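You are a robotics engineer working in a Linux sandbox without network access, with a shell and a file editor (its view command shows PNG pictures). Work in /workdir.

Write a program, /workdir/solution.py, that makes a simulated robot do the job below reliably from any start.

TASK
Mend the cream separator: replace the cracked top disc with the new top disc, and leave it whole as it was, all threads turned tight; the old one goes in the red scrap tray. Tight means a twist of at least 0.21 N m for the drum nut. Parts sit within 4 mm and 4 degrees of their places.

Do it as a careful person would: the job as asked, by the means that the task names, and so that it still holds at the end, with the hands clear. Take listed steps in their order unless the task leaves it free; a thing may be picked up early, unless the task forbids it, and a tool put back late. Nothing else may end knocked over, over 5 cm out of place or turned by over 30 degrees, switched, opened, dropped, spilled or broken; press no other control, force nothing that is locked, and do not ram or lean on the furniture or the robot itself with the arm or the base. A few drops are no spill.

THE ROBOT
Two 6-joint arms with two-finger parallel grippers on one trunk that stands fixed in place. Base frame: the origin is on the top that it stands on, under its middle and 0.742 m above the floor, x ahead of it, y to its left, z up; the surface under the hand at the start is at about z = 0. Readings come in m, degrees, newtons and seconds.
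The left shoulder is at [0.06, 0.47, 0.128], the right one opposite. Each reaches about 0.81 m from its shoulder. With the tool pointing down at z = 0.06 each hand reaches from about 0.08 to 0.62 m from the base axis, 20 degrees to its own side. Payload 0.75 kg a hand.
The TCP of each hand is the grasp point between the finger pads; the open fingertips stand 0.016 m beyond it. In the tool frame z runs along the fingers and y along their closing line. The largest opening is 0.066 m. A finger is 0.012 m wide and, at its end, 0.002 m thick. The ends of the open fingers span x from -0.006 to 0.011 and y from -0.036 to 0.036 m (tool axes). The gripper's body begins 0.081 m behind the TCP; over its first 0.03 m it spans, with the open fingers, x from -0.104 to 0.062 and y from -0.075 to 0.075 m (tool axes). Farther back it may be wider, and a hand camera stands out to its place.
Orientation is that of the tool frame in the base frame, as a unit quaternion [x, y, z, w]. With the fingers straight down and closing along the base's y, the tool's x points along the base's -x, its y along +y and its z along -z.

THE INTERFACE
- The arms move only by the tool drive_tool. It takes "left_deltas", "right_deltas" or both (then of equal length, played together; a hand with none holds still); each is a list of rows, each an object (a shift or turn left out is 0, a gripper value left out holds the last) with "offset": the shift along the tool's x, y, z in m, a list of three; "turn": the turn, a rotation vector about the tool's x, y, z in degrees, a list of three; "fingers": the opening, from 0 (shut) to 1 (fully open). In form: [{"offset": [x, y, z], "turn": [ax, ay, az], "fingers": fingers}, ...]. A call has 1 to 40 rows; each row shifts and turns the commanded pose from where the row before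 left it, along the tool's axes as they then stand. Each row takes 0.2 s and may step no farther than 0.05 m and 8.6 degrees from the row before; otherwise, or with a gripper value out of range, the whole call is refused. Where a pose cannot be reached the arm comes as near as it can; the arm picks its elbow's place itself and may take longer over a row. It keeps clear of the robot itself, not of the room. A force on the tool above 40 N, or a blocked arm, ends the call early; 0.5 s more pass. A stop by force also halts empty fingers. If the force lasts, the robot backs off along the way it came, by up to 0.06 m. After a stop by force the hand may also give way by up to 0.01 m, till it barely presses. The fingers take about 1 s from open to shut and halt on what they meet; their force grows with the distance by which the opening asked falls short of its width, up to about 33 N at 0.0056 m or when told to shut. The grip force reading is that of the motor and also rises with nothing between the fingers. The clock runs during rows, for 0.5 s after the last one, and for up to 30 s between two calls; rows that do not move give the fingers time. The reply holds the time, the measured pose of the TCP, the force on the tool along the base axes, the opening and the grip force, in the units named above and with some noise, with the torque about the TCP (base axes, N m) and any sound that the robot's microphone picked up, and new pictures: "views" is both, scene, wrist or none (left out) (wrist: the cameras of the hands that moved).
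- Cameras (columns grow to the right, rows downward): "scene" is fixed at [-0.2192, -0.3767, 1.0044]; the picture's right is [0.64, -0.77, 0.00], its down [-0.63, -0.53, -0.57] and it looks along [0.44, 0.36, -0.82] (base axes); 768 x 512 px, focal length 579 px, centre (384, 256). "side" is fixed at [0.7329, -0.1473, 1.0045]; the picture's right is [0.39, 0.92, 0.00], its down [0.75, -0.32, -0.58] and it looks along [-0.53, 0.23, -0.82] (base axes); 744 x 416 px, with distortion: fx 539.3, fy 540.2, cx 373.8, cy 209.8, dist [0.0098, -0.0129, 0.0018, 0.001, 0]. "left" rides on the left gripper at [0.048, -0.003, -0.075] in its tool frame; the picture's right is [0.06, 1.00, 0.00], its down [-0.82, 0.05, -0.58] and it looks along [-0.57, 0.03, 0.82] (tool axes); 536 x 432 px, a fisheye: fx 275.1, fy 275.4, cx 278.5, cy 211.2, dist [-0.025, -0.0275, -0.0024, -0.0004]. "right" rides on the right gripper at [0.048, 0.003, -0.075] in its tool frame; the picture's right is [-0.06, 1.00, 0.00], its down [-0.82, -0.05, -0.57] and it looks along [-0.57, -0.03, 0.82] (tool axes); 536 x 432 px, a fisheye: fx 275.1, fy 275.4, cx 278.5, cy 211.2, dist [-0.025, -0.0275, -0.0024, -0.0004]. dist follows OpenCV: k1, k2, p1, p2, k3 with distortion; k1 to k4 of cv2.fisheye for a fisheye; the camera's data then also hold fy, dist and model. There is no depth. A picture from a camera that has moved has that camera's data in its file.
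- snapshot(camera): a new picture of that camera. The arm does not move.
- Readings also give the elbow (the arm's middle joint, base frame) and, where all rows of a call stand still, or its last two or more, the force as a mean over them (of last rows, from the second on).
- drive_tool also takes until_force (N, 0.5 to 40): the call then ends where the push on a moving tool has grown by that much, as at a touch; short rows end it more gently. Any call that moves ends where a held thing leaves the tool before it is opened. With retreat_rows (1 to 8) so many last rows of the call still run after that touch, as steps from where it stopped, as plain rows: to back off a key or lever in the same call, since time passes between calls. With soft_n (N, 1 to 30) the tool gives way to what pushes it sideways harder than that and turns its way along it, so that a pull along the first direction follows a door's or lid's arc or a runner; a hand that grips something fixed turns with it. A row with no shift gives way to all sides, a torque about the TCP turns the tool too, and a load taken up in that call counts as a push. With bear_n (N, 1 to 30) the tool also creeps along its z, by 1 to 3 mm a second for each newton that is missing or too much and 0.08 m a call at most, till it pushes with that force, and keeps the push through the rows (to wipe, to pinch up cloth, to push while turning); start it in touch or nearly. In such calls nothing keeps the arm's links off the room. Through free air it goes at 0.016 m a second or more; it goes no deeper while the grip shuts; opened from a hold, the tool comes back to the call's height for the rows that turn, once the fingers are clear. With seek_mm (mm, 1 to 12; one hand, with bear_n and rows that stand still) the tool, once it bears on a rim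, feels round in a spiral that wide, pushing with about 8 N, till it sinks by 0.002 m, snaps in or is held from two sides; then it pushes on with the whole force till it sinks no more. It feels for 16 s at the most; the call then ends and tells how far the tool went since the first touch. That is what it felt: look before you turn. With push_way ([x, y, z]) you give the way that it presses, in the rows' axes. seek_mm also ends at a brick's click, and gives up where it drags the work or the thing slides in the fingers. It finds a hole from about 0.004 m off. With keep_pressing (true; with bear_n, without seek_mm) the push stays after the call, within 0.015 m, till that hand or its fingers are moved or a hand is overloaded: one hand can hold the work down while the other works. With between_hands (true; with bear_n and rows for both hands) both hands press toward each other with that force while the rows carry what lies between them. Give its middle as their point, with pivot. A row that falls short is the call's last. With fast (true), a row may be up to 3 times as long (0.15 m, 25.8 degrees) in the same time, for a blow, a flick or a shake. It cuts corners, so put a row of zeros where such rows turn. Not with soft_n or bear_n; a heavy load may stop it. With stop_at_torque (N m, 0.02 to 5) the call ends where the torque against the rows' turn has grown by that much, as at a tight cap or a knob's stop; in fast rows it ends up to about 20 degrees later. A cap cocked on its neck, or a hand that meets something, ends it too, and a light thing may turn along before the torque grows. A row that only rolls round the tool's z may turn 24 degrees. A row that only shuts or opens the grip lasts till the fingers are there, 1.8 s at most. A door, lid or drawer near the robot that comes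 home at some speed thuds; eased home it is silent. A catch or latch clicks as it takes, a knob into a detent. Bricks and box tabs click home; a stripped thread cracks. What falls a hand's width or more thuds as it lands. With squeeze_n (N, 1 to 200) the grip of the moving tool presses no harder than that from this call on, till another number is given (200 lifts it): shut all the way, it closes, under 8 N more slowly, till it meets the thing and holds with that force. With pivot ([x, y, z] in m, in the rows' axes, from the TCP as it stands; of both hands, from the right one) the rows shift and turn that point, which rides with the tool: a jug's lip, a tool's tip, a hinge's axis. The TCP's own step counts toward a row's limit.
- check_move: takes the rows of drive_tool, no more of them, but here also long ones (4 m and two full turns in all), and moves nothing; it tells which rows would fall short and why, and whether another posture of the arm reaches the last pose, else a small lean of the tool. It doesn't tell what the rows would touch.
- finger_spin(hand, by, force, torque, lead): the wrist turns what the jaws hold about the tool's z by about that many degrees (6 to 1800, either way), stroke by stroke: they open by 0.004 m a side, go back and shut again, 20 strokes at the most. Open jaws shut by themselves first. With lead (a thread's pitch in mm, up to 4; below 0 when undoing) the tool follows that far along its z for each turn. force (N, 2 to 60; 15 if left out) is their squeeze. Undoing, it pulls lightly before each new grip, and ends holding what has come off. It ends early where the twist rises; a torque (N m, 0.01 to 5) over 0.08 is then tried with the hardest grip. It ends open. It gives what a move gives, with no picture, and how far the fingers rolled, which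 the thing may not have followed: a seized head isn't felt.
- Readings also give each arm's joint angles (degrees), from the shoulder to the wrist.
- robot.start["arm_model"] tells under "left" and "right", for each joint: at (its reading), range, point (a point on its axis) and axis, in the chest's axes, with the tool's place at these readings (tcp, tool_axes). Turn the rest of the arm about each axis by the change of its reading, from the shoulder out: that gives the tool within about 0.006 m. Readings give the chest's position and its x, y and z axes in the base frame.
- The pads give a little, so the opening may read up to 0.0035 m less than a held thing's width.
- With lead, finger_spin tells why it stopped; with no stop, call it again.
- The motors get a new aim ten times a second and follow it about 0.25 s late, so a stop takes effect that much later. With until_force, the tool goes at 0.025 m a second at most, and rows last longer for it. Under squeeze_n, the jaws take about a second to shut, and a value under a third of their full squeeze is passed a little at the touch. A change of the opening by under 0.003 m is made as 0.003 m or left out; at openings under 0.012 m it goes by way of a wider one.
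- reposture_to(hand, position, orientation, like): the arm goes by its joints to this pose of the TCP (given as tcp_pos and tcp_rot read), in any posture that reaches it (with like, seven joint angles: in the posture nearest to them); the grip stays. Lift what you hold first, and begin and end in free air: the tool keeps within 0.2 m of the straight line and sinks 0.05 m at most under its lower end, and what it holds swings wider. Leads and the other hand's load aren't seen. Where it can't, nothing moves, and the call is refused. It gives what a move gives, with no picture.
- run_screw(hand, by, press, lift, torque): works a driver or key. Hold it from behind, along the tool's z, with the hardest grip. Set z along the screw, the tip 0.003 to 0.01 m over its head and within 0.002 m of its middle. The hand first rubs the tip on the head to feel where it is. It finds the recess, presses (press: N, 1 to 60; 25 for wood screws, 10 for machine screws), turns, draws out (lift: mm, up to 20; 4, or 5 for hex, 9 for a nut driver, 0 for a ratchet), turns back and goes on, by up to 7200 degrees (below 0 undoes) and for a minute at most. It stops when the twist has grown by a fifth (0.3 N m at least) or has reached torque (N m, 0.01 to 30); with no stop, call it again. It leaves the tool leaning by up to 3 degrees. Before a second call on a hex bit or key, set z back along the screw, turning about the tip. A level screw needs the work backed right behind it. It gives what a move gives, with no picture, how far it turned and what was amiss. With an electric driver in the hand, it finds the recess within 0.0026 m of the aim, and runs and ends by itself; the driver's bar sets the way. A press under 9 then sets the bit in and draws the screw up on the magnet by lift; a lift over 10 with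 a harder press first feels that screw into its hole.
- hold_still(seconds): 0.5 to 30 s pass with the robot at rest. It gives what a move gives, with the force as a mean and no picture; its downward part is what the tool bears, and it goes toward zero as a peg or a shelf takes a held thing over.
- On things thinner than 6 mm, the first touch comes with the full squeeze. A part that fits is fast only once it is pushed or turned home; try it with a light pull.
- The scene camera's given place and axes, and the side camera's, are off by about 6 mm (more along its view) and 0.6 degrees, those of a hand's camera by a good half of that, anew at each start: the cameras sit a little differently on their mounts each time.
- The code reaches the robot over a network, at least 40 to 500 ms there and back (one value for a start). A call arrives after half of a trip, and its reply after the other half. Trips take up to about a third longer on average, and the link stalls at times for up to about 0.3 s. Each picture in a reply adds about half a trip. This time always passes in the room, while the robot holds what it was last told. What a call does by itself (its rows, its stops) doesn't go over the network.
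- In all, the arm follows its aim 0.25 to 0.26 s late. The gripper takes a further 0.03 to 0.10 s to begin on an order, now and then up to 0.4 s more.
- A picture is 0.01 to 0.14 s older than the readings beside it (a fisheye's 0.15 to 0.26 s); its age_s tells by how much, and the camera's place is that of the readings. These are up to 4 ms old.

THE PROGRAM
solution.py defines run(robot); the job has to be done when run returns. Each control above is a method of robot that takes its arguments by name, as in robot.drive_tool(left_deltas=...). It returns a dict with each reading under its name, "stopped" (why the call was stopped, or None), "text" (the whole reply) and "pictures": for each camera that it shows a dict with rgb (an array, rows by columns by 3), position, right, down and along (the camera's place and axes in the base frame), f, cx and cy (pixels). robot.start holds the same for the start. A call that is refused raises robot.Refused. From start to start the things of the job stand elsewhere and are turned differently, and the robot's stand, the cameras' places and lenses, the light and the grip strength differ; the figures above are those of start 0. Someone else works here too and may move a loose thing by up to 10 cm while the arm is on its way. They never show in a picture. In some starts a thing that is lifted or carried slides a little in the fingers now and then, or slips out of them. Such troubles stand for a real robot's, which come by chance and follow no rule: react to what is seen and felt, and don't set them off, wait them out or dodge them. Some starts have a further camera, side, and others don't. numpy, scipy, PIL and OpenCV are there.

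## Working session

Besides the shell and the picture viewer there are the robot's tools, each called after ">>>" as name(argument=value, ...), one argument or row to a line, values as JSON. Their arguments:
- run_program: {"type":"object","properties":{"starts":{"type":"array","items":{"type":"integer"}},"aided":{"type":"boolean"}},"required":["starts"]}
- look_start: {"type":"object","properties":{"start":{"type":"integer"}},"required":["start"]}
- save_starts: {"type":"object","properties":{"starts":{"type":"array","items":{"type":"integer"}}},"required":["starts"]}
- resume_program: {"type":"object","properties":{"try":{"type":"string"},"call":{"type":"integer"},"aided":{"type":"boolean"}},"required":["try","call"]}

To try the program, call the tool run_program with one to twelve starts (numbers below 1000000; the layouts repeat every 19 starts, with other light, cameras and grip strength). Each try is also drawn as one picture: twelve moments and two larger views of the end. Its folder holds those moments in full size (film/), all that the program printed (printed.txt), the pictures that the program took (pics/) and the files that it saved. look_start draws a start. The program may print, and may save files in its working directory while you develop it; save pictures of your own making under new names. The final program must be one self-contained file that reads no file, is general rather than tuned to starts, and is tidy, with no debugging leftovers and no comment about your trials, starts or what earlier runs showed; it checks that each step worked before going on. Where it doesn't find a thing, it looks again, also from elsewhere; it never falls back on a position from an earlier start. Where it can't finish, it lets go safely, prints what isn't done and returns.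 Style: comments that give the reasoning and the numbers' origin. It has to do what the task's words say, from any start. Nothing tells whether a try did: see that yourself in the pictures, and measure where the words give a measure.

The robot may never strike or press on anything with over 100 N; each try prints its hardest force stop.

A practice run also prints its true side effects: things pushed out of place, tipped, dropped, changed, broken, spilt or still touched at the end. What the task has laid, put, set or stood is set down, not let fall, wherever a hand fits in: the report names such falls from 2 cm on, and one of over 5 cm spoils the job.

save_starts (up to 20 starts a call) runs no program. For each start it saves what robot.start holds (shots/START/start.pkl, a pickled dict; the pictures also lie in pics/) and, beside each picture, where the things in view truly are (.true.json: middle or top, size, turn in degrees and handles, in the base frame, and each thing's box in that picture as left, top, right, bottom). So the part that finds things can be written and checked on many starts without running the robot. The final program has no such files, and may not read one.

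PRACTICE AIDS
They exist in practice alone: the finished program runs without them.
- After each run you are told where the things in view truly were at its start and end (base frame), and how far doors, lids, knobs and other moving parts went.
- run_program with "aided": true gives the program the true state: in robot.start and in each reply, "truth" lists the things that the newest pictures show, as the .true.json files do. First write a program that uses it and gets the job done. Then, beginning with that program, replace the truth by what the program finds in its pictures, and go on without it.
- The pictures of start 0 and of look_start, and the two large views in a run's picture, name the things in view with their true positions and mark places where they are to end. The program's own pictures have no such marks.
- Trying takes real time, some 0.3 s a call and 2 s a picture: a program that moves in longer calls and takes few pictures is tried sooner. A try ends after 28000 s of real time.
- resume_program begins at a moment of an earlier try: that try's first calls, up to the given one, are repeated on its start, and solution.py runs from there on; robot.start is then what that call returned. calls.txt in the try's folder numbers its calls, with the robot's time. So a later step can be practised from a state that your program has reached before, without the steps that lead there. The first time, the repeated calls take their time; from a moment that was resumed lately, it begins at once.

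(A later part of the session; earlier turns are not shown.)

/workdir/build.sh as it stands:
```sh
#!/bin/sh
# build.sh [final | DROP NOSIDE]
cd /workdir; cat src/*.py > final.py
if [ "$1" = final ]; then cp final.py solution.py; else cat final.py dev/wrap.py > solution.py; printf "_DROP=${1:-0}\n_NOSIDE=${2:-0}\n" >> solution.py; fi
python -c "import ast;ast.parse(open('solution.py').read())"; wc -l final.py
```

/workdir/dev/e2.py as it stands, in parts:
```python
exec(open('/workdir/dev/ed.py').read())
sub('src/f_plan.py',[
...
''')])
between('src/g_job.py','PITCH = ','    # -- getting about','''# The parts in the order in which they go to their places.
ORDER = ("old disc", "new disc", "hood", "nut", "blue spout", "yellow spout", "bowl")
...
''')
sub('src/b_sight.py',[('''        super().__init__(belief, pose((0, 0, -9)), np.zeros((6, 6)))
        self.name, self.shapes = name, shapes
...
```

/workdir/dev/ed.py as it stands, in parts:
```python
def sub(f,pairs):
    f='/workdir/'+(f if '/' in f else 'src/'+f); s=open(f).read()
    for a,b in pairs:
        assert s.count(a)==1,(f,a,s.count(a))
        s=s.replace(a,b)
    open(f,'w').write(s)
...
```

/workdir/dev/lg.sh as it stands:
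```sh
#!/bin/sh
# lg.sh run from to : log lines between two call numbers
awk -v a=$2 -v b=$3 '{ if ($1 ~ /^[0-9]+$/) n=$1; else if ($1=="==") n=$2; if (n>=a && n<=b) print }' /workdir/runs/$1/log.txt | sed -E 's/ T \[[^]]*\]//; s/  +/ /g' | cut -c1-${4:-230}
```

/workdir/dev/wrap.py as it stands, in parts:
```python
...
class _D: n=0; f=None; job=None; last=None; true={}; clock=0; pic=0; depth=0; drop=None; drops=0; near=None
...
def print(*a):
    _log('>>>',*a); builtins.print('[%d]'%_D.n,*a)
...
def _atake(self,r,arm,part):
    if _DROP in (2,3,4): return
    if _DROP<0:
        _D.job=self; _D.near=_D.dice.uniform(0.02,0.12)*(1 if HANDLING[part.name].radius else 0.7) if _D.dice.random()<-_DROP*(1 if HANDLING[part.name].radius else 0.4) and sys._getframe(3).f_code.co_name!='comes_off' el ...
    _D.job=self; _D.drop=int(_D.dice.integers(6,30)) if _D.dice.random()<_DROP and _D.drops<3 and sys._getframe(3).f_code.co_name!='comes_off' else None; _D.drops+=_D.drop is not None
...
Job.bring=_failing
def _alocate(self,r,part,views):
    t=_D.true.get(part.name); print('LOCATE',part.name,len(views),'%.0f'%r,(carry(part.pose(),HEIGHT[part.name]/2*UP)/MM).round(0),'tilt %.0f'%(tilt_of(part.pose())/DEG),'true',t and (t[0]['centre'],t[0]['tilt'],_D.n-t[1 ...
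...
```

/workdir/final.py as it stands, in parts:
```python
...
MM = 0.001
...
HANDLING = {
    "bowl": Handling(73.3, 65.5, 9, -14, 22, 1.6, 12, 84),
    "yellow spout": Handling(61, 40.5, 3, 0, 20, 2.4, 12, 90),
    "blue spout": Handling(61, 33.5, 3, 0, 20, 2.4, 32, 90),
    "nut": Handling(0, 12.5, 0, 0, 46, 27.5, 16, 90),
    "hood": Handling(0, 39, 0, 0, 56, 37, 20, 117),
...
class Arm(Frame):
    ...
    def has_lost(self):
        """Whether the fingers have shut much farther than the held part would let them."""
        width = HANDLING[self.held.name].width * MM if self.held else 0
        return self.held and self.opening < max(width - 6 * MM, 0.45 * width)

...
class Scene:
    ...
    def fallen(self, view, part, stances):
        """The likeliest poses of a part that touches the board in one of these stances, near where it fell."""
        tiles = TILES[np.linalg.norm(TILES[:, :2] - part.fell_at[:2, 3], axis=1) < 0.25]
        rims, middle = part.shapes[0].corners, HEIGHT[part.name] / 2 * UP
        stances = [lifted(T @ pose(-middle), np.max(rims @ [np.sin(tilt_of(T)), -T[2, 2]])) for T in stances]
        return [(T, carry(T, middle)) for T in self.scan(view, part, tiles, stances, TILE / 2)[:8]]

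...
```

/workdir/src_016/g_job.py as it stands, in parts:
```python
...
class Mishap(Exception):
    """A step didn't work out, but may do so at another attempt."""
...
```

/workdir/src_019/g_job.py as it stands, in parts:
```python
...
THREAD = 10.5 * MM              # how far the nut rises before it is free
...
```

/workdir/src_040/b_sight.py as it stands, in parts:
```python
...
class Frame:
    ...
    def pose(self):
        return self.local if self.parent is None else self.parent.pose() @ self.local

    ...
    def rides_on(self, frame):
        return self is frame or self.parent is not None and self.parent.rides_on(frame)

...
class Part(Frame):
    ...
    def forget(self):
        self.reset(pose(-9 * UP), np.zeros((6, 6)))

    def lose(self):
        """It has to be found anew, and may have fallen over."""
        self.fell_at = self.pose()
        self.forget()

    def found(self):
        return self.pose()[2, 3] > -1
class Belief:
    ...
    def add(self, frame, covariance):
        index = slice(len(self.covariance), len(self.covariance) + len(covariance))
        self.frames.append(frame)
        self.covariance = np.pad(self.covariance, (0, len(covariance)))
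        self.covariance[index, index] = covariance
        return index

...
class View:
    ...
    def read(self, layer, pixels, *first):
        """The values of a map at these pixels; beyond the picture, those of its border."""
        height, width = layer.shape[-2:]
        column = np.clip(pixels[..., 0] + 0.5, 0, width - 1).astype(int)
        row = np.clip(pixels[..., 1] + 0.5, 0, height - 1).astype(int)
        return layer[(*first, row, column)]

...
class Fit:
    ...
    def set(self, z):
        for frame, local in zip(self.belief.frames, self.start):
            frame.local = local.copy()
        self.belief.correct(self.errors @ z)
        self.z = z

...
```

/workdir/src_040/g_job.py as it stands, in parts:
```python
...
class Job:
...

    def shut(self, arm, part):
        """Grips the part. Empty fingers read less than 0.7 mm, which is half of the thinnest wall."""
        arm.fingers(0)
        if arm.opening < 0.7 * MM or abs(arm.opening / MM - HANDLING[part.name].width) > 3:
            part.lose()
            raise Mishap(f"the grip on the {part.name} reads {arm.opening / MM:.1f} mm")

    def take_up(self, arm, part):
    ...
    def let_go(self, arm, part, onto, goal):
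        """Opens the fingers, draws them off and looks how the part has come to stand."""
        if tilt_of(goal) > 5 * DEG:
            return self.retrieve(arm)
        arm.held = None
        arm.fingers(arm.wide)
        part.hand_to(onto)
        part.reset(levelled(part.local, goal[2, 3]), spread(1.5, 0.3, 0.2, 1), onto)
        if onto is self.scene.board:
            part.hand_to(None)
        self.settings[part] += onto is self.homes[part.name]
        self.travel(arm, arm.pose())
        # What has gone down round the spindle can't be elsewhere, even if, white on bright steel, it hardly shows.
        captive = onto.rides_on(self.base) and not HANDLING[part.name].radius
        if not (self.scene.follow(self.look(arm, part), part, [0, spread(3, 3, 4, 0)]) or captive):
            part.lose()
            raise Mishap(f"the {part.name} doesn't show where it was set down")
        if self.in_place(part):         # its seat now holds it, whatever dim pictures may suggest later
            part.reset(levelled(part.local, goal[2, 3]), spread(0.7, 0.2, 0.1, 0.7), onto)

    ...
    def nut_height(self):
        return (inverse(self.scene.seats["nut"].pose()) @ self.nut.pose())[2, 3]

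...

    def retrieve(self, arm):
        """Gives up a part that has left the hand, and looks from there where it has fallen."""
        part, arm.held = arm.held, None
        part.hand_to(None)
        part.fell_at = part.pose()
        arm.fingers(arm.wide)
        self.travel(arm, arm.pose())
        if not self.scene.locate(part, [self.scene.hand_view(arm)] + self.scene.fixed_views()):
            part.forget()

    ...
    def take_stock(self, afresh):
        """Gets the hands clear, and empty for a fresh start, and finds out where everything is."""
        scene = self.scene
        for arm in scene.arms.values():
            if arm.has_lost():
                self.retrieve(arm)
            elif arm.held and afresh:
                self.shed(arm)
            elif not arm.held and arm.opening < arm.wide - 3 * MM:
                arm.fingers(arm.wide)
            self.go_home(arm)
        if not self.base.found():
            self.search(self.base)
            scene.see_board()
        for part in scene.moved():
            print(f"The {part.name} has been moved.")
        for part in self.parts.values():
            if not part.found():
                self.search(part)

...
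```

```bash
cd /workdir && diff -rq src src_040; for d in runs/040_*; do echo $d; n=$(grep -n "'bear_n': 3" $d/log.txt | head -1 | cut -d: -f1); sed -n $((n-1)),$((n+14))p $d/log.txt | grep "held rel\|bear_n\|PULL" | sed -E 's/ T \[[^]]*\]//; s/  +/ /g' | cut -c1-190; grep "NUT\|TWIST" $d/log.txt | tail -10 | awk '{printf "%s %s; ", $1, substr($2,1,5)}'; echo; done; sh dev/lg.sh 040_start600003 108 113 190 | grep -v "see \|PIPE"
```

```text
runs/040_start400009
 held rel aim [ 0.1 -0.1 9.4] [ -0.3 -0.9 114.1]
 441 853s r 26 d [0. 0. 1.5] [ 0. 0. 300.] {'stop_at_torque': 0.25, 'bear_n': 3} -> [356.6 -58.9 171.1] F [0.1, 1.8, 1.4] op 26.7 33.0 j 150.5 
 held rel aim [ 0. -0. 8.3] [ 0.4 -1.1 174.4]
NUT 3.9; NUT 2.6; NUT 1.3; TWIST 0.077; NUT -0.2; TWIST 0.057; NUT -0.6; TWIST 0.320; NUT -0.7; TWIST 0.429; 
runs/040_start600003
 held rel aim [ 0.7 -0.4 9.8] [-0.1 -0.8 84.4]
 422 776s r 26 d [0. 0. 1.5] [ 0. 0. 300.] {'stop_at_torque': 0.25, 'bear_n': 3} -> [356.8 -55.9 171.1] F [-0.8, -1.8, -0.4] op 27.0 32.5 j 149.7 
 held rel aim [ 0.5 -0.2 8.5] [ 1.9 -0.7 144.8]
NUT 11.4; NUT 7.0; NUT 5.7; NUT 4.3; NUT 2.9; NUT 1.5; NUT 0.0; TWIST 0.083; NUT -0.4; TWIST 0.380; 
runs/040_start610001
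 held rel aim [-0.1 1.1 9.6] [ -0.3 -0.7 114.2]
 394 636s r 26 d [0. 0. 1.5] [ 0. 0. 300.] {'stop_at_torque': 0.25, 'bear_n': 3} -> [354.9 -53.5 173.4] F [1.2, 2.3, 3.6] op 27.4 33.3 j 151.5 
 held rel aim [0. 1. 8.] [ -0.2 -1.1 174.5]
NUT 6.5; NUT 5.1; NUT 3.7; NUT 2.2; NUT 1.1; TWIST 0.050; NUT -0.6; TWIST 0.059; NUT -0.6; TWIST 0.420; 
runs/040_start610004
 held rel aim [ 0.1 -0.6 10.2] [-0.4 0.2 79.9]
 405 607s l 26 d [0. 0. 1.5] [ 0. 0. 300.] {'stop_at_torque': 0.25, 'bear_n': 3} -> [354.3 39. 173.1] F [0.9, -2.6, 10.2] op 29.0 32.9 j -151.0 
 held rel aim [ 0.2 -0.6 8.2] [ -1.3 0.3 140.8]
NUT 6.6; NUT 5.2; NUT 3.8; NUT 2.4; NUT 1.1; TWIST 0.068; NUT -0.6; TWIST 0.089; NUT -0.3; TWIST 0.405; 
runs/040_start700010
 held rel aim [-0.1 -0.4 10.3] [-0.3 0.2 80. ]
 406 623s l 26 d [0. 0. 1.5] [ 0. 0. 300.] {'stop_at_torque': 0.25, 'bear_n': 3} -> [357.9 46.6 174. ] F [0.1, -1.1, 5.5] op 26.6 33.1 j -151.3 
 held rel aim [ 0. -0.4 8.1] [ -1.7 0.5 140.5]
NUT 6.7; NUT 5.3; NUT 3.9; NUT 2.5; NUT 1.0; TWIST 0.088; NUT -0.6; TWIST 0.072; NUT -0.2; TWIST 0.382; 
runs/040_start700012
 held rel aim [ 0.1 -0.1 9.9] [ -0.5 -0.6 114.5]
 379 714s r 26 d [0. 0. 1.5] [ 0. 0. 300.] {'stop_at_torque': 0.25, 'bear_n': 3} -> [355. -52.8 170. ] F [-0.5, 0.7, -0.7] op 26.9 33.1 j 147.6 
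 held rel aim [ 0.1 -0.1 8.5] [ -0.1 -0.7 175.1]
NUT 10.2; NUT 7.2; NUT 5.8; NUT 4.4; NUT 3.0; NUT 1.6; NUT 0.3; TWIST 0.080; NUT -0.3; TWIST 0.423; 
 109 193s l 6 d [ 49.4 0.5 116.6] [ 0.5 -0.6 0.6] -> [392. 311.8 89.8] F [0.1, -0.2, 1.1] op 2.2 32.7 j 38.0 
 == 109 align left board 
 110 196s l 11 d [ 6.9 -0.9 18.2] [-0.4 0.8 0.7] {'until_force': 10} -> [393.1 311.4 69.9] F [0.8, -0.1, 0.9] op 2.2 33.0 j 39.0 
 held rel aim [ 37.1 310.3 28.4] [ 0. -0.4 119.8]
 miss [-1.1 -0.4 -1.4] 0.4 deg True
 112 199s l 6 d [ 4.5 -0.6 7.5] [ 0.2 0.1 -0.3] {'until_force': 10} -> [392.3 311.1 62.9] F [0.4, -0.5, 1.2] op 2.2 33.4 j 39.6 
 113 201s l 4 d [ 1.9 -0.3 4.7] [-0.2 0.2 -0. ] {'until_force': 10} -> [393.1 310.5 62.7] F [-1.0, 0.0, 3.9] op 2.2 32.8 j 39.7 stopped in row 4 (left hand): the force on the tool changed by
 lower left 9.9
>>> The blue spout is held up 10 mm above its place.
>>> Looking again, since the blue spout doesn't go down.
 == 113 take_stock
 == 113 go_home left
 == 113 travel left 
```

```bash
cd /workdir && ./build.sh final && cp solution.py solution_041.py && cp -r src src_041 && grep -c "_D\b\|pickle" solution.py; tail -5 solution.py
```

```text
1857 final.py
0
    except Mishap as mishap:
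        print(f"Giving up, since {mishap}.")
    job.leave()
    undone = [part.name for part in job.undone() if not job.in_place(part)]
    print(f"Not done, as these aren't in place: {', '.join(undone)}." if undone else "The separator is mended.")
```

>>> run_program(
  starts=[710001,710002,710003,710004,710005,710006,710007,710008,710009,710010,710011,710012],
)

```text
start 710001: the program ran to its end; ended at 1019 s after 633 calls; force stops 0; side effects: none; picture: runs/041_start710001/film.png
truly, at the start (base frame, m): new top disc middle [0.235, -0.095, 0.029], turned 18.0 degrees; skim milk spout middle [0.346, 0.069, 0.102], turned 110.0 degrees; cream spout middle [0.346, 0.021, 0.139], turned -110.0 degrees; milk bowl middle [0.355, 0.045, 0.193], turned -90.0 degrees; scrap top [0.27, -0.25, 0.016], turned -90.0 degrees; red scrap tray middle [0.27, -0.25, 0.026], turned -90.0 degrees; separator base middle [0.355, 0.045, 0.084], turned -90.0 degrees; separator board middle [0.355, 0.045, 0.006], turned -90.0 degrees; separator leaflet middle [0.631, 0.27, 0.133], turned -91.0 degrees
truly, at the end (base frame, m): skim milk spout middle [0.346, 0.07, 0.102], turned 110.0 degrees; cream spout middle [0.346, 0.021, 0.139], turned -110.0 degrees; milk bowl middle [0.354, 0.045, 0.193], turned -91.0 degrees; cracked top disc middle [0.271, -0.249, 0.033], turned -121.0 degrees; scrap top [0.27, -0.25, 0.016], turned -90.0 degrees; red scrap tray middle [0.27, -0.25, 0.026], turned -90.0 degrees; separator leaflet middle [0.631, 0.27, 0.133], turned -91.0 degrees
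The separator is mended.

start 710002: the program ran to its end; ended at 1020 s after 610 calls; force stops 0; side effects: none; picture: runs/041_start710002/film.png
truly, at the start (base frame, m): new top disc middle [0.176, -0.189, 0.024], turned -19.0 degrees; skim milk spout middle [0.346, -0.031, 0.102], turned 110.0 degrees; cream spout middle [0.346, -0.079, 0.139], turned -110.0 degrees; milk bowl middle [0.355, -0.055, 0.193], turned -90.0 degrees; scrap top [0.316, -0.266, 0.016], turned -24.0 degrees; red scrap tray middle [0.316, -0.266, 0.026], turned -24.0 degrees; separator base middle [0.355, -0.055, 0.084], turned -90.0 degrees; separator board middle [0.355, -0.055, 0.006], turned -90.0 degrees
truly, at the end (base frame, m): skim milk spout middle [0.345, -0.031, 0.102], turned 110.0 degrees; cream spout middle [0.345, -0.08, 0.139], turned -110.0 degrees; milk bowl middle [0.354, -0.056, 0.193], turned -90.0 degrees; cracked top disc middle [0.317, -0.264, 0.033], turned -115.0 degrees; scrap top [0.316, -0.266, 0.016], turned -25.0 degrees; red scrap tray middle [0.316, -0.266, 0.026], turned -25.0 degrees
The separator is mended.

start 710003: the program ran to its end; ended at 1137 s after 577 calls; force stops 0; side effects: none; picture: runs/041_start710003/film.png
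truly, at the start (base frame, m): new top disc middle [0.18, -0.174, 0.024], turned -36.0 degrees; skim milk spout middle [0.346, -0.031, 0.102], turned 110.0 degrees; cream spout middle [0.346, -0.079, 0.139], turned -110.0 degrees; milk bowl middle [0.355, -0.055, 0.193], turned -90.0 degrees; scrap top [0.27, -0.35, 0.016], turned -90.0 degrees; red scrap tray middle [0.27, -0.35, 0.026], turned -90.0 degrees; separator base middle [0.355, -0.055, 0.084], turned -90.0 degrees
truly, at the end (base frame, m): skim milk spout middle [0.346, -0.031, 0.102], turned 110.0 degrees; cream spout middle [0.346, -0.08, 0.139], turned -110.0 degrees; milk bowl middle [0.356, -0.056, 0.193], turned -90.0 degrees; cracked top disc middle [0.271, -0.349, 0.033], turned -123.0 degrees; scrap top [0.27, -0.35, 0.016], turned -90.0 degrees; red scrap tray middle [0.27, -0.35, 0.026], turned -90.0 degrees
The separator is mended.

start 710004: the program ran to its end; ended at 1005 s after 630 calls; force stops 0; side effects: none; picture: runs/041_start710004/film.png
truly, at the start (base frame, m): new top disc middle [0.228, -0.093, 0.029], turned -164.0 degrees; skim milk spout middle [0.346, 0.069, 0.102], turned 110.0 degrees; cream spout middle [0.346, 0.021, 0.139], turned -110.0 degrees; milk bowl middle [0.355, 0.045, 0.193], turned -90.0 degrees; scrap top [0.27, -0.25, 0.016], turned -90.0 degrees; red scrap tray middle [0.27, -0.25, 0.026], turned -90.0 degrees; separator leaflet middle [0.63, 0.321, 0.133], turned -91.0 degrees
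truly, at the end (base frame, m): skim milk spout middle [0.347, 0.071, 0.102], turned 110.0 degrees; cream spout middle [0.347, 0.022, 0.139], turned -109.0 degrees; milk bowl middle [0.355, 0.046, 0.193], turned -89.0 degrees; cracked top disc middle [0.271, -0.248, 0.033], turned -121.0 degrees; scrap top [0.27, -0.25, 0.016], turned -90.0 degrees; red scrap tray middle [0.27, -0.25, 0.026], turned -90.0 degrees; separator leaflet middle [0.63, 0.321, 0.133], turned -91.0 degrees
The separator is mended.

start 710005: the program ran to its end; ended at 1083 s after 674 calls; force stops 0; side effects: none; picture: runs/041_start710005/film.png
truly, at the start (base frame, m): new top disc middle [0.25, -0.122, 0.029], turned 87.0 degrees; skim milk spout middle [0.346, 0.069, 0.102], turned 110.0 degrees; cream spout middle [0.346, 0.021, 0.139], turned -110.0 degrees; milk bowl middle [0.355, 0.045, 0.193], turned -90.0 degrees; scrap top [0.27, -0.25, 0.016], turned -90.0 degrees; red scrap tray middle [0.27, -0.25, 0.026], turned -90.0 degrees; separator leaflet middle [0.634, 0.274, 0.133], turned -90.0 degrees
truly, at the end (base frame, m): skim milk spout middle [0.349, 0.069, 0.102], turned 110.0 degrees; cream spout middle [0.348, 0.02, 0.139], turned -110.0 degrees; milk bowl middle [0.358, 0.044, 0.193], turned -91.0 degrees; cracked top disc middle [0.271, -0.249, 0.033], turned -92.0 degrees; scrap top [0.27, -0.25, 0.016], turned -90.0 degrees; red scrap tray middle [0.27, -0.25, 0.026], turned -90.0 degrees; separator leaflet middle [0.634, 0.274, 0.133], turned -90.0 degrees
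Looking again, since the nut doesn't sit on the spindle.
The separator is mended.

start 710006: the program ran to its end; ended at 1191 s after 646 calls; force stops 0; side effects: none; picture: runs/041_start710006/film.png
truly, at the start (base frame, m): new top disc middle [0.206, -0.109, 0.029], turned 54.0 degrees; skim milk spout middle [0.346, -0.031, 0.102], turned 110.0 degrees; cream spout middle [0.346, -0.079, 0.139], turned -110.0 degrees; milk bowl middle [0.355, -0.055, 0.193], turned -90.0 degrees; scrap top [0.27, -0.35, 0.016], turned -90.0 degrees; red scrap tray middle [0.27, -0.35, 0.026], turned -90.0 degrees; separator base middle [0.355, -0.055, 0.084], turned -90.0 degrees
truly, at the end (base frame, m): drum hood middle [0.354, -0.055, 0.123], turned -91.0 degrees; skim milk spout middle [0.345, -0.032, 0.102], turned 111.0 degrees; cream spout middle [0.345, -0.079, 0.139], turned -109.0 degrees; milk bowl middle [0.355, -0.056, 0.193], turned -91.0 degrees; drum nut middle [0.354, -0.055, 0.15], turned 178.0 degrees; cracked top disc middle [0.271, -0.35, 0.033], turned -123.0 degrees; scrap top [0.27, -0.35, 0.016], turned -90.0 degrees; red scrap tray middle [0.27, -0.35, 0.026], turned -90.0 degrees
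The separator is mended.

start 710007: the program ran to its end; ended at 536 s after 255 calls; force stops 0; side effects: none; picture: runs/041_start710007/film.png
truly, at the start (base frame, m): new top disc middle [0.232, -0.192, 0.029], turned -169.0 degrees; skim milk spout middle [0.346, -0.03, 0.102], turned 110.0 degrees; cream spout middle [0.346, -0.079, 0.139], turned -110.0 degrees; milk bowl middle [0.355, -0.055, 0.193], turned -90.0 degrees; scrap top [0.27, -0.35, 0.016], turned -90.0 degrees; red scrap tray middle [0.27, -0.35, 0.026], turned -90.0 degrees; separator base middle [0.355, -0.055, 0.084], turned -90.0 degrees
truly, at the end (base frame, m): new top disc middle [0.232, -0.192, 0.029], turned -169.0 degrees; drum hood middle [0.355, -0.055, 0.123], turned -90.0 degrees; skim milk spout middle [0.4, 0.083, 0.032], turned -180.0 degrees; cream spout middle [0.401, -0.367, 0.036], turned -119.0 degrees; milk bowl middle [0.342, 0.245, 0.05], turned -90.0 degrees; drum nut middle [0.355, -0.055, 0.15], turned -90.0 degrees; scrap top [0.27, -0.35, 0.016], turned -90.0 degrees; red scrap tray middle [0.27, -0.35, 0.026], turned -90.0 degrees; separator base middle [0.355, -0.055, 0.084], turned -90.0 degrees
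Looking again, since the grip on the nut reads 37.3 mm.
Looking again, since the fingers are held up above the nut.
Looking again, since no hand could get at the nut.
Looking again, since no hand could get at the nut.
Looking again, since the nut doesn't show where it was.
Looking again, since no hand could get at the nut.
Looking again, since no hand could get at the nut.
Looking again, since the nut doesn't show where it was.
Giving up, since eight attempts in a row have failed.
Not done, as these aren't in place: old disc, new disc, nut, blue spout, yellow spout, bowl.

start 710008: the program ran to its end; ended at 949 s after 593 calls; force stops 0; side effects: none; picture: runs/041_start710008/film.png
truly, at the start (base frame, m): new top disc middle [0.204, -0.11, 0.029], turned 123.0 degrees; skim milk spout middle [0.346, 0.069, 0.102], turned 110.0 degrees; cream spout middle [0.346, 0.021, 0.139], turned -110.0 degrees; milk bowl middle [0.355, 0.045, 0.193], turned -90.0 degrees; scrap top [0.27, -0.25, 0.016], turned -90.0 degrees; red scrap tray middle [0.27, -0.25, 0.026], turned -90.0 degrees; separator leaflet middle [0.625, 0.265, 0.133], turned -90.0 degrees
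truly, at the end (base frame, m): skim milk spout middle [0.346, 0.071, 0.102], turned 110.0 degrees; cream spout middle [0.347, 0.021, 0.139], turned -110.0 degrees; milk bowl middle [0.356, 0.045, 0.193], turned -91.0 degrees; cracked top disc middle [0.272, -0.248, 0.033], turned -122.0 degrees; scrap top [0.27, -0.25, 0.016], turned -90.0 degrees; red scrap tray middle [0.27, -0.25, 0.026], turned -90.0 degrees; separator leaflet middle [0.625, 0.265, 0.133], turned -90.0 degrees
The separator is mended.

start 710009: the program ran to its end; ended at 1239 s after 635 calls; force stops 0; side effects: none; picture: runs/041_start710009/film.png
truly, at the start (base frame, m): new top disc middle [0.253, -0.141, 0.029], turned 93.0 degrees; skim milk spout middle [0.346, 0.069, 0.102], turned 110.0 degrees; cream spout middle [0.346, 0.021, 0.139], turned -110.0 degrees; milk bowl middle [0.355, 0.045, 0.193], turned -90.0 degrees; scrap top [0.27, -0.25, 0.016], turned -90.0 degrees; red scrap tray middle [0.27, -0.25, 0.026], turned -90.0 degrees
truly, at the end (base frame, m): skim milk spout middle [0.347, 0.07, 0.102], turned 110.0 degrees; cream spout middle [0.346, 0.02, 0.139], turned -109.0 degrees; milk bowl middle [0.355, 0.044, 0.193], turned -89.0 degrees; cracked top disc middle [0.269, -0.249, 0.033], turned -122.0 degrees; scrap top [0.27, -0.25, 0.016], turned -90.0 degrees; red scrap tray middle [0.27, -0.25, 0.026], turned -90.0 degrees; separator leaflet middle [0.627, 0.26, 0.133], turned -90.0 degrees
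The separator is mended.

start 710010: the program ran to its end; ended at 1133 s after 594 calls; force stops 0; side effects: none; picture: runs/041_start710010/film.png
truly, at the start (base frame, m): new top disc middle [0.329, -0.228, 0.029], turned -87.0 degrees; skim milk spout middle [0.346, -0.03, 0.102], turned 110.0 degrees; cream spout middle [0.346, -0.079, 0.139], turned -110.0 degrees; milk bowl middle [0.355, -0.055, 0.193], turned -90.0 degrees; scrap top [0.27, -0.35, 0.016], turned -90.0 degrees; red scrap tray middle [0.27, -0.35, 0.026], turned -90.0 degrees; separator base middle [0.355, -0.055, 0.084], turned -90.0 degrees
truly, at the end (base frame, m): drum hood middle [0.356, -0.057, 0.123], turned -93.0 degrees; skim milk spout middle [0.347, -0.032, 0.102], turned 111.0 degrees; cream spout middle [0.347, -0.082, 0.139], turned -110.0 degrees; milk bowl middle [0.356, -0.057, 0.193], turned -89.0 degrees; drum nut middle [0.355, -0.056, 0.15], turned -140.0 degrees; cracked top disc middle [0.27, -0.35, 0.033], turned -122.0 degrees; scrap top [0.27, -0.35, 0.016], turned -90.0 degrees; red scrap tray middle [0.27, -0.35, 0.026], turned -90.0 degrees
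The separator is mended.

start 710011: the program ran to its end; ended at 979 s after 596 calls; force stops 0; side effects: none; picture: runs/041_start710011/film.png
truly, at the start (base frame, m): new top disc middle [0.127, -0.126, 0.024], turned 156.0 degrees; skim milk spout middle [0.296, 0.019, 0.102], turned 110.0 degrees; cream spout middle [0.296, -0.029, 0.139], turned -110.0 degrees; milk bowl middle [0.305, -0.005, 0.193], turned -90.0 degrees; scrap top [0.22, -0.3, 0.016], turned -90.0 degrees; red scrap tray middle [0.22, -0.3, 0.026], turned -90.0 degrees; separator base middle [0.305, -0.005, 0.084], turned -90.0 degrees; separator board middle [0.305, -0.005, 0.006], turned -90.0 degrees; separator leaflet middle [0.575, 0.215, 0.133], turned -90.0 degrees
truly, at the end (base frame, m): skim milk spout middle [0.296, 0.019, 0.102], turned 110.0 degrees; cream spout middle [0.295, -0.03, 0.139], turned -110.0 degrees; milk bowl middle [0.303, -0.007, 0.193], turned -93.0 degrees; cracked top disc middle [0.221, -0.298, 0.033], turned -128.0 degrees; scrap top [0.22, -0.301, 0.016], turned -90.0 degrees; red scrap tray middle [0.22, -0.301, 0.026], turned -90.0 degrees; separator leaflet middle [0.575, 0.215, 0.133], turned -90.0 degrees
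Looking again, since the nut has slipped out of the fingers.
The separator is mended.

start 710012: the program ran to its end; ended at 976 s after 658 calls; force stops 0; side effects: none; picture: runs/041_start710012/film.png
truly, at the start (base frame, m): new top disc middle [0.236, -0.162, 0.029], turned 148.0 degrees; skim milk spout middle [0.296, 0.02, 0.102], turned 110.0 degrees; cream spout middle [0.296, -0.029, 0.139], turned -110.0 degrees; milk bowl middle [0.305, -0.005, 0.193], turned -90.0 degrees; scrap top [0.22, -0.3, 0.016], turned -90.0 degrees; red scrap tray middle [0.22, -0.3, 0.026], turned -90.0 degrees; separator base middle [0.305, -0.005, 0.084], turned -90.0 degrees; separator board middle [0.305, -0.005, 0.006], turned -90.0 degrees
truly, at the end (base frame, m): skim milk spout middle [0.296, 0.02, 0.102], turned 110.0 degrees; cream spout middle [0.296, -0.029, 0.139], turned -110.0 degrees; milk bowl middle [0.304, -0.005, 0.193], turned -90.0 degrees; cracked top disc middle [0.221, -0.299, 0.033], turned -104.0 degrees; scrap top [0.22, -0.3, 0.016], turned -90.0 degrees; red scrap tray middle [0.22, -0.3, 0.026], turned -90.0 degrees; separator leaflet middle [0.582, 0.184, 0.133], turned -91.0 degrees
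The separator is mended.
```

```bash
cd /workdir && cmp solution.py solution_041.py && ls runs/041_start710007/pics | grep png | tail -62 | tr '\n' ' '; python - <<'EOF'
import cv2,numpy as np,glob,os
fs=sorted(glob.glob('runs/041_start710007/pics/*_right.png')+glob.glob('runs/041_start710007/pics/*_left.png'),key=lambda f:int(os.path.basename(f).split('_')[0]))
fs=[f for f in fs if int(os.path.basename(f).split('_')[0])>=140][:20]
ims=[]
for f in fs:
    im=cv2.imread(f)[::-1,::-1]
    im=cv2.resize(im[20:400,70:450],(320,320),interpolation=cv2.INTER_AREA).copy()
    cv2.putText(im,os.path.basename(f)[:-4],(5,20),0,0.7,(0,255,255),2); ims.append(im)
ims+=[0*ims[0]]*(20-len(ims))
cv2.imwrite('v/a.png',np.vstack([np.hstack(ims[i:i+5]) for i in (0,5,10,15)]))
EOF
```

```text
130_left.png 133_scene.png 134_side.png 137_right.png 141_right.png 149_right.png 151_right.png 154_right.png 160_scene.png 161_side.png 162_scene.png 163_side.png 167_left.png 169_left.png 172_left.png 178_left.png 180_left.png 182_left.png 184_left.png 188_left.png 192_scene.png 193_side.png 194_scene.png 195_side.png 196_scene.png 197_side.png 198_scene.png 199_side.png 200_scene.png 201_side.png 205_right.png 206_scene.png 207_side.png 210_scene.png 211_side.png 214_left.png 216_left.png 218_left.png 223_left.png 226_left.png 229_left.png 230_scene.png 231_side.png 234_left.png 241_left.png 243_scene.png 244_side.png 247_left.png 249_left.png 251_left.png 254_left.png 258_left.png 261_left.png 262_scene.png 263_side.png 266_left.png 273_left.png 275_scene.png 276_side.png 279_left.png 280_scene.png 281_side.png 
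```

View /workdir/v/a.png

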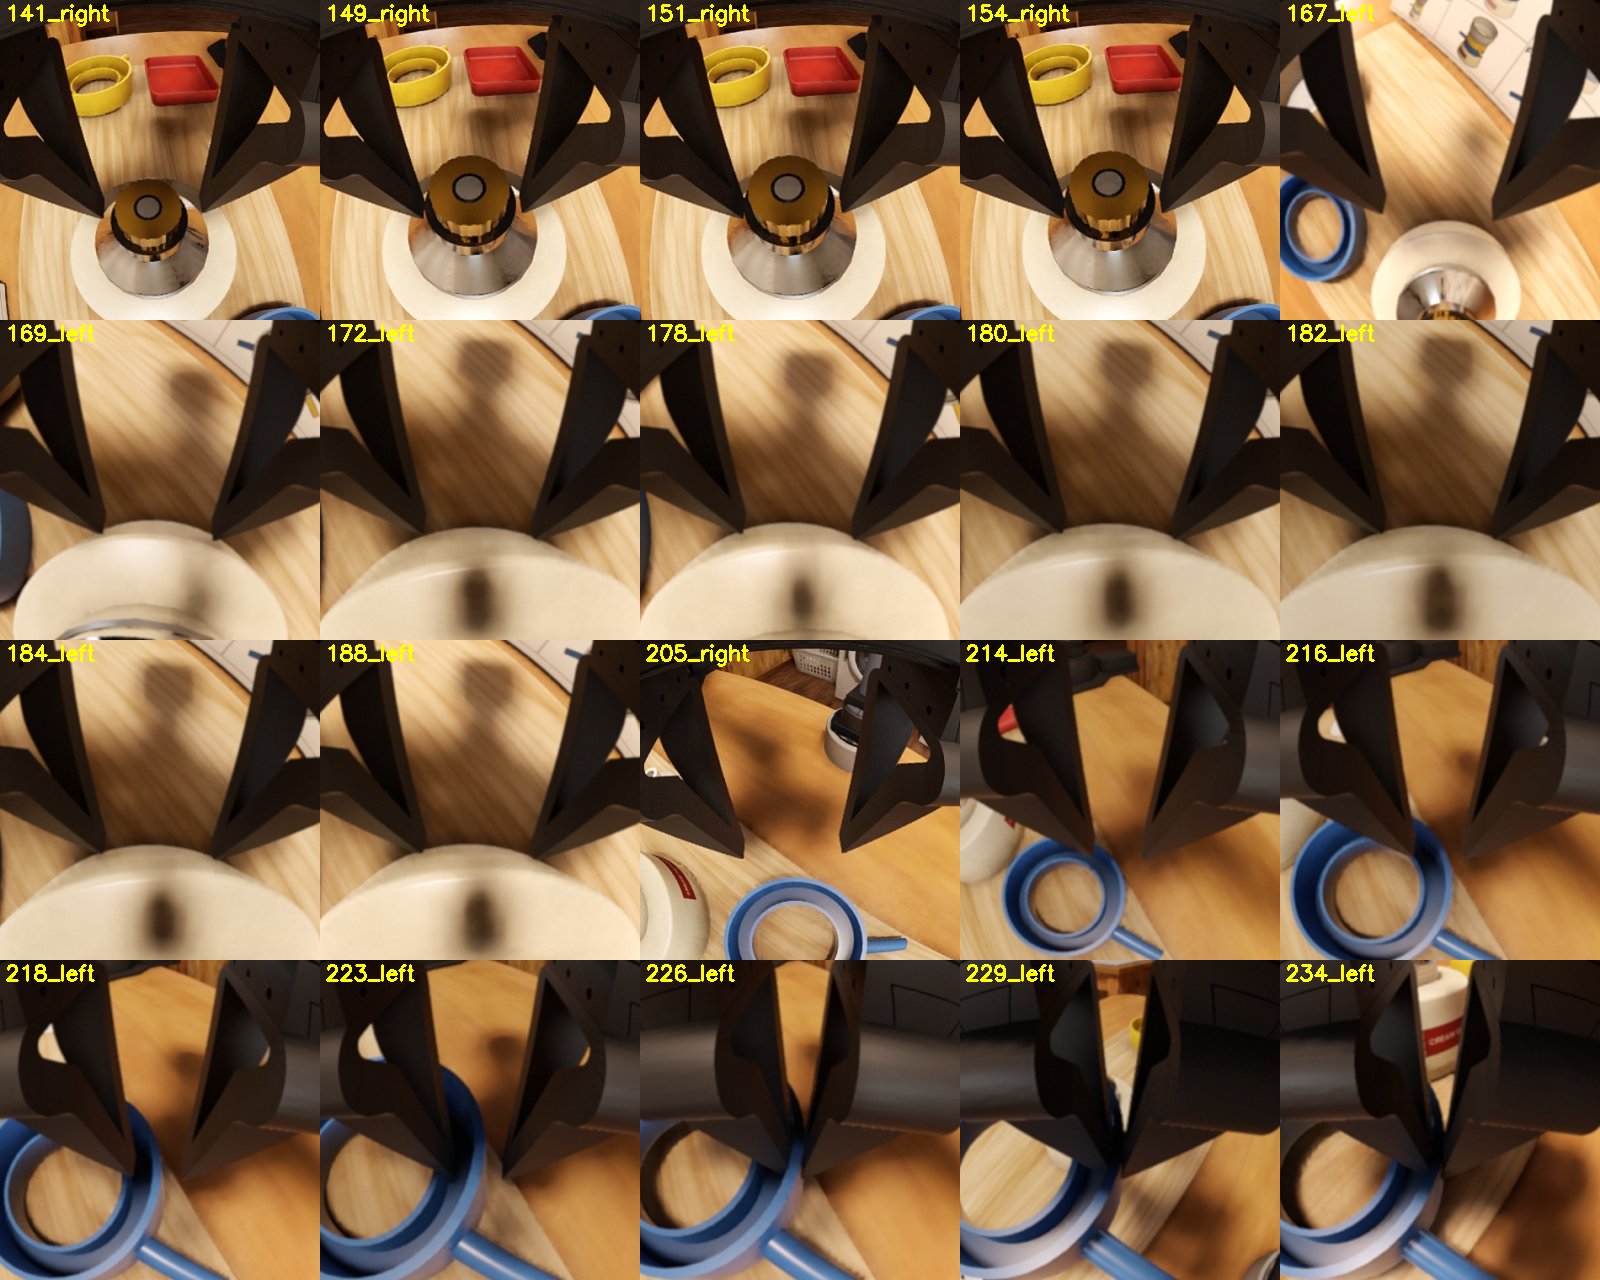

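```bash
cd /workdir && cat > /tmp/e5.py <<'EOF'
exec(open('/workdir/dev/ed.py').read())
sub('src/b_sight.py',[('''    def lose(self):
        """It has to be found anew, and may have fallen over."""
        self.fell_at = self.pose()
        self.forget()

''','')])
sub('src/g_job.py',[('''    def shut(self, arm, part):
''','''    def captive(self, part):
        """Whether a part is so far down round the spindle that it can't have got anywhere else."""
        return part.rides_on(self.base) and not HANDLING[part.name].radius and part.local[2, 3] < THREAD - 1 * MM

    def shut(self, arm, part):
'''),
('''        if arm.opening < 0.7 * MM or abs(arm.opening / MM - HANDLING[part.name].width) > 3:
            part.lose()
            raise Mishap(f"the grip on the {part.name} reads {arm.opening / MM:.1f} mm")
''','''        width = arm.opening / MM
        if width < 0.7 or abs(width - HANDLING[part.name].width) > 3:
            if not self.captive(part):
                self.retrieve(arm, part)
            raise Mishap(f"the grip on the {part.name} reads {width:.1f} mm")
'''),
('''            return self.retrieve(arm)
''','''            return self.retrieve(arm, part)
'''),
('''        # What has gone down round the spindle can't be elsewhere, even if, white on bright steel, it hardly shows.
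        captive = onto.rides_on(self.base) and not HANDLING[part.name].radius
''','''        captive = self.captive(part)    # then it needn't show, and white on bright steel it hardly does
'''),
('''            part.lose()
            raise Mishap(f"the {part.name} doesn't show where it was set down")
''','''            self.retrieve(arm, part)
            raise Mishap(f"the {part.name} doesn't show where it was set down")
'''),
('''    def retrieve(self, arm):
        """Gives up a part that has left the hand, and looks from there where it has fallen."""
        part, arm.held = arm.held, None
''','''    def retrieve(self, arm, part):
        """Gives up a part that the fingers have lost or missed, and looks from there where it has got to."""
        arm.held = None
'''),
('''        self.retrieve(arm)

    def take_stock''','''        self.retrieve(arm, arm.held)

    def take_stock'''),
('''            if arm.has_lost():
                self.retrieve(arm)
''','''            if arm.has_lost():
                self.retrieve(arm, arm.held)
''')])
s=open('/workdir/dev/wrap.py').read()
s=s.replace("    if _DROP in (2,3,4): return\n","    if _DROP in (2,3,4,5): return\n")
s=s.replace("def _alocate(","""_shut=Job.shut; _D.misread=set()
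def _misread(self,arm,part):
    key=(part.name,part.parent is None,part.name=='nut' and self.nut_height()>THREAD-MM); how=HANDLING[part.name]
    if _DROP==5 and key not in _D.misread:
        _D.misread.add(key)
        if _D.dice.random()<(0.3 if key[1] else 0.7): print('INJECTED',key); HANDLING[part.name]=how._replace(width=how.width+10)
    try: return _shut(self,arm,part)
    finally: HANDLING[part.name]=how
Job.shut=_misread
def _alocate(""")
open('/workdir/dev/wrap.py','w').write(s)
EOF
python /tmp/e5.py && grep -n "retrieve\|lose()\|forget()" src/*.py && awk 'length>120' src/*.py; ./build.sh 5 0.3; cp -r src src_042
```

```text
src/b_sight.py:58:        self.forget()
src/g_job.py:82:            whole.forget()
src/g_job.py:127:                self.retrieve(arm, part)
src/g_job.py:200:            return self.retrieve(arm, part)
src/g_job.py:211:            self.retrieve(arm, part)
src/g_job.py:242:            part.forget()
src/g_job.py:383:    def retrieve(self, arm, part):
src/g_job.py:391:            part.forget()
src/g_job.py:400:        self.retrieve(arm, arm.held)
src/g_job.py:407:                self.retrieve(arm, arm.held)
1857 final.py
```

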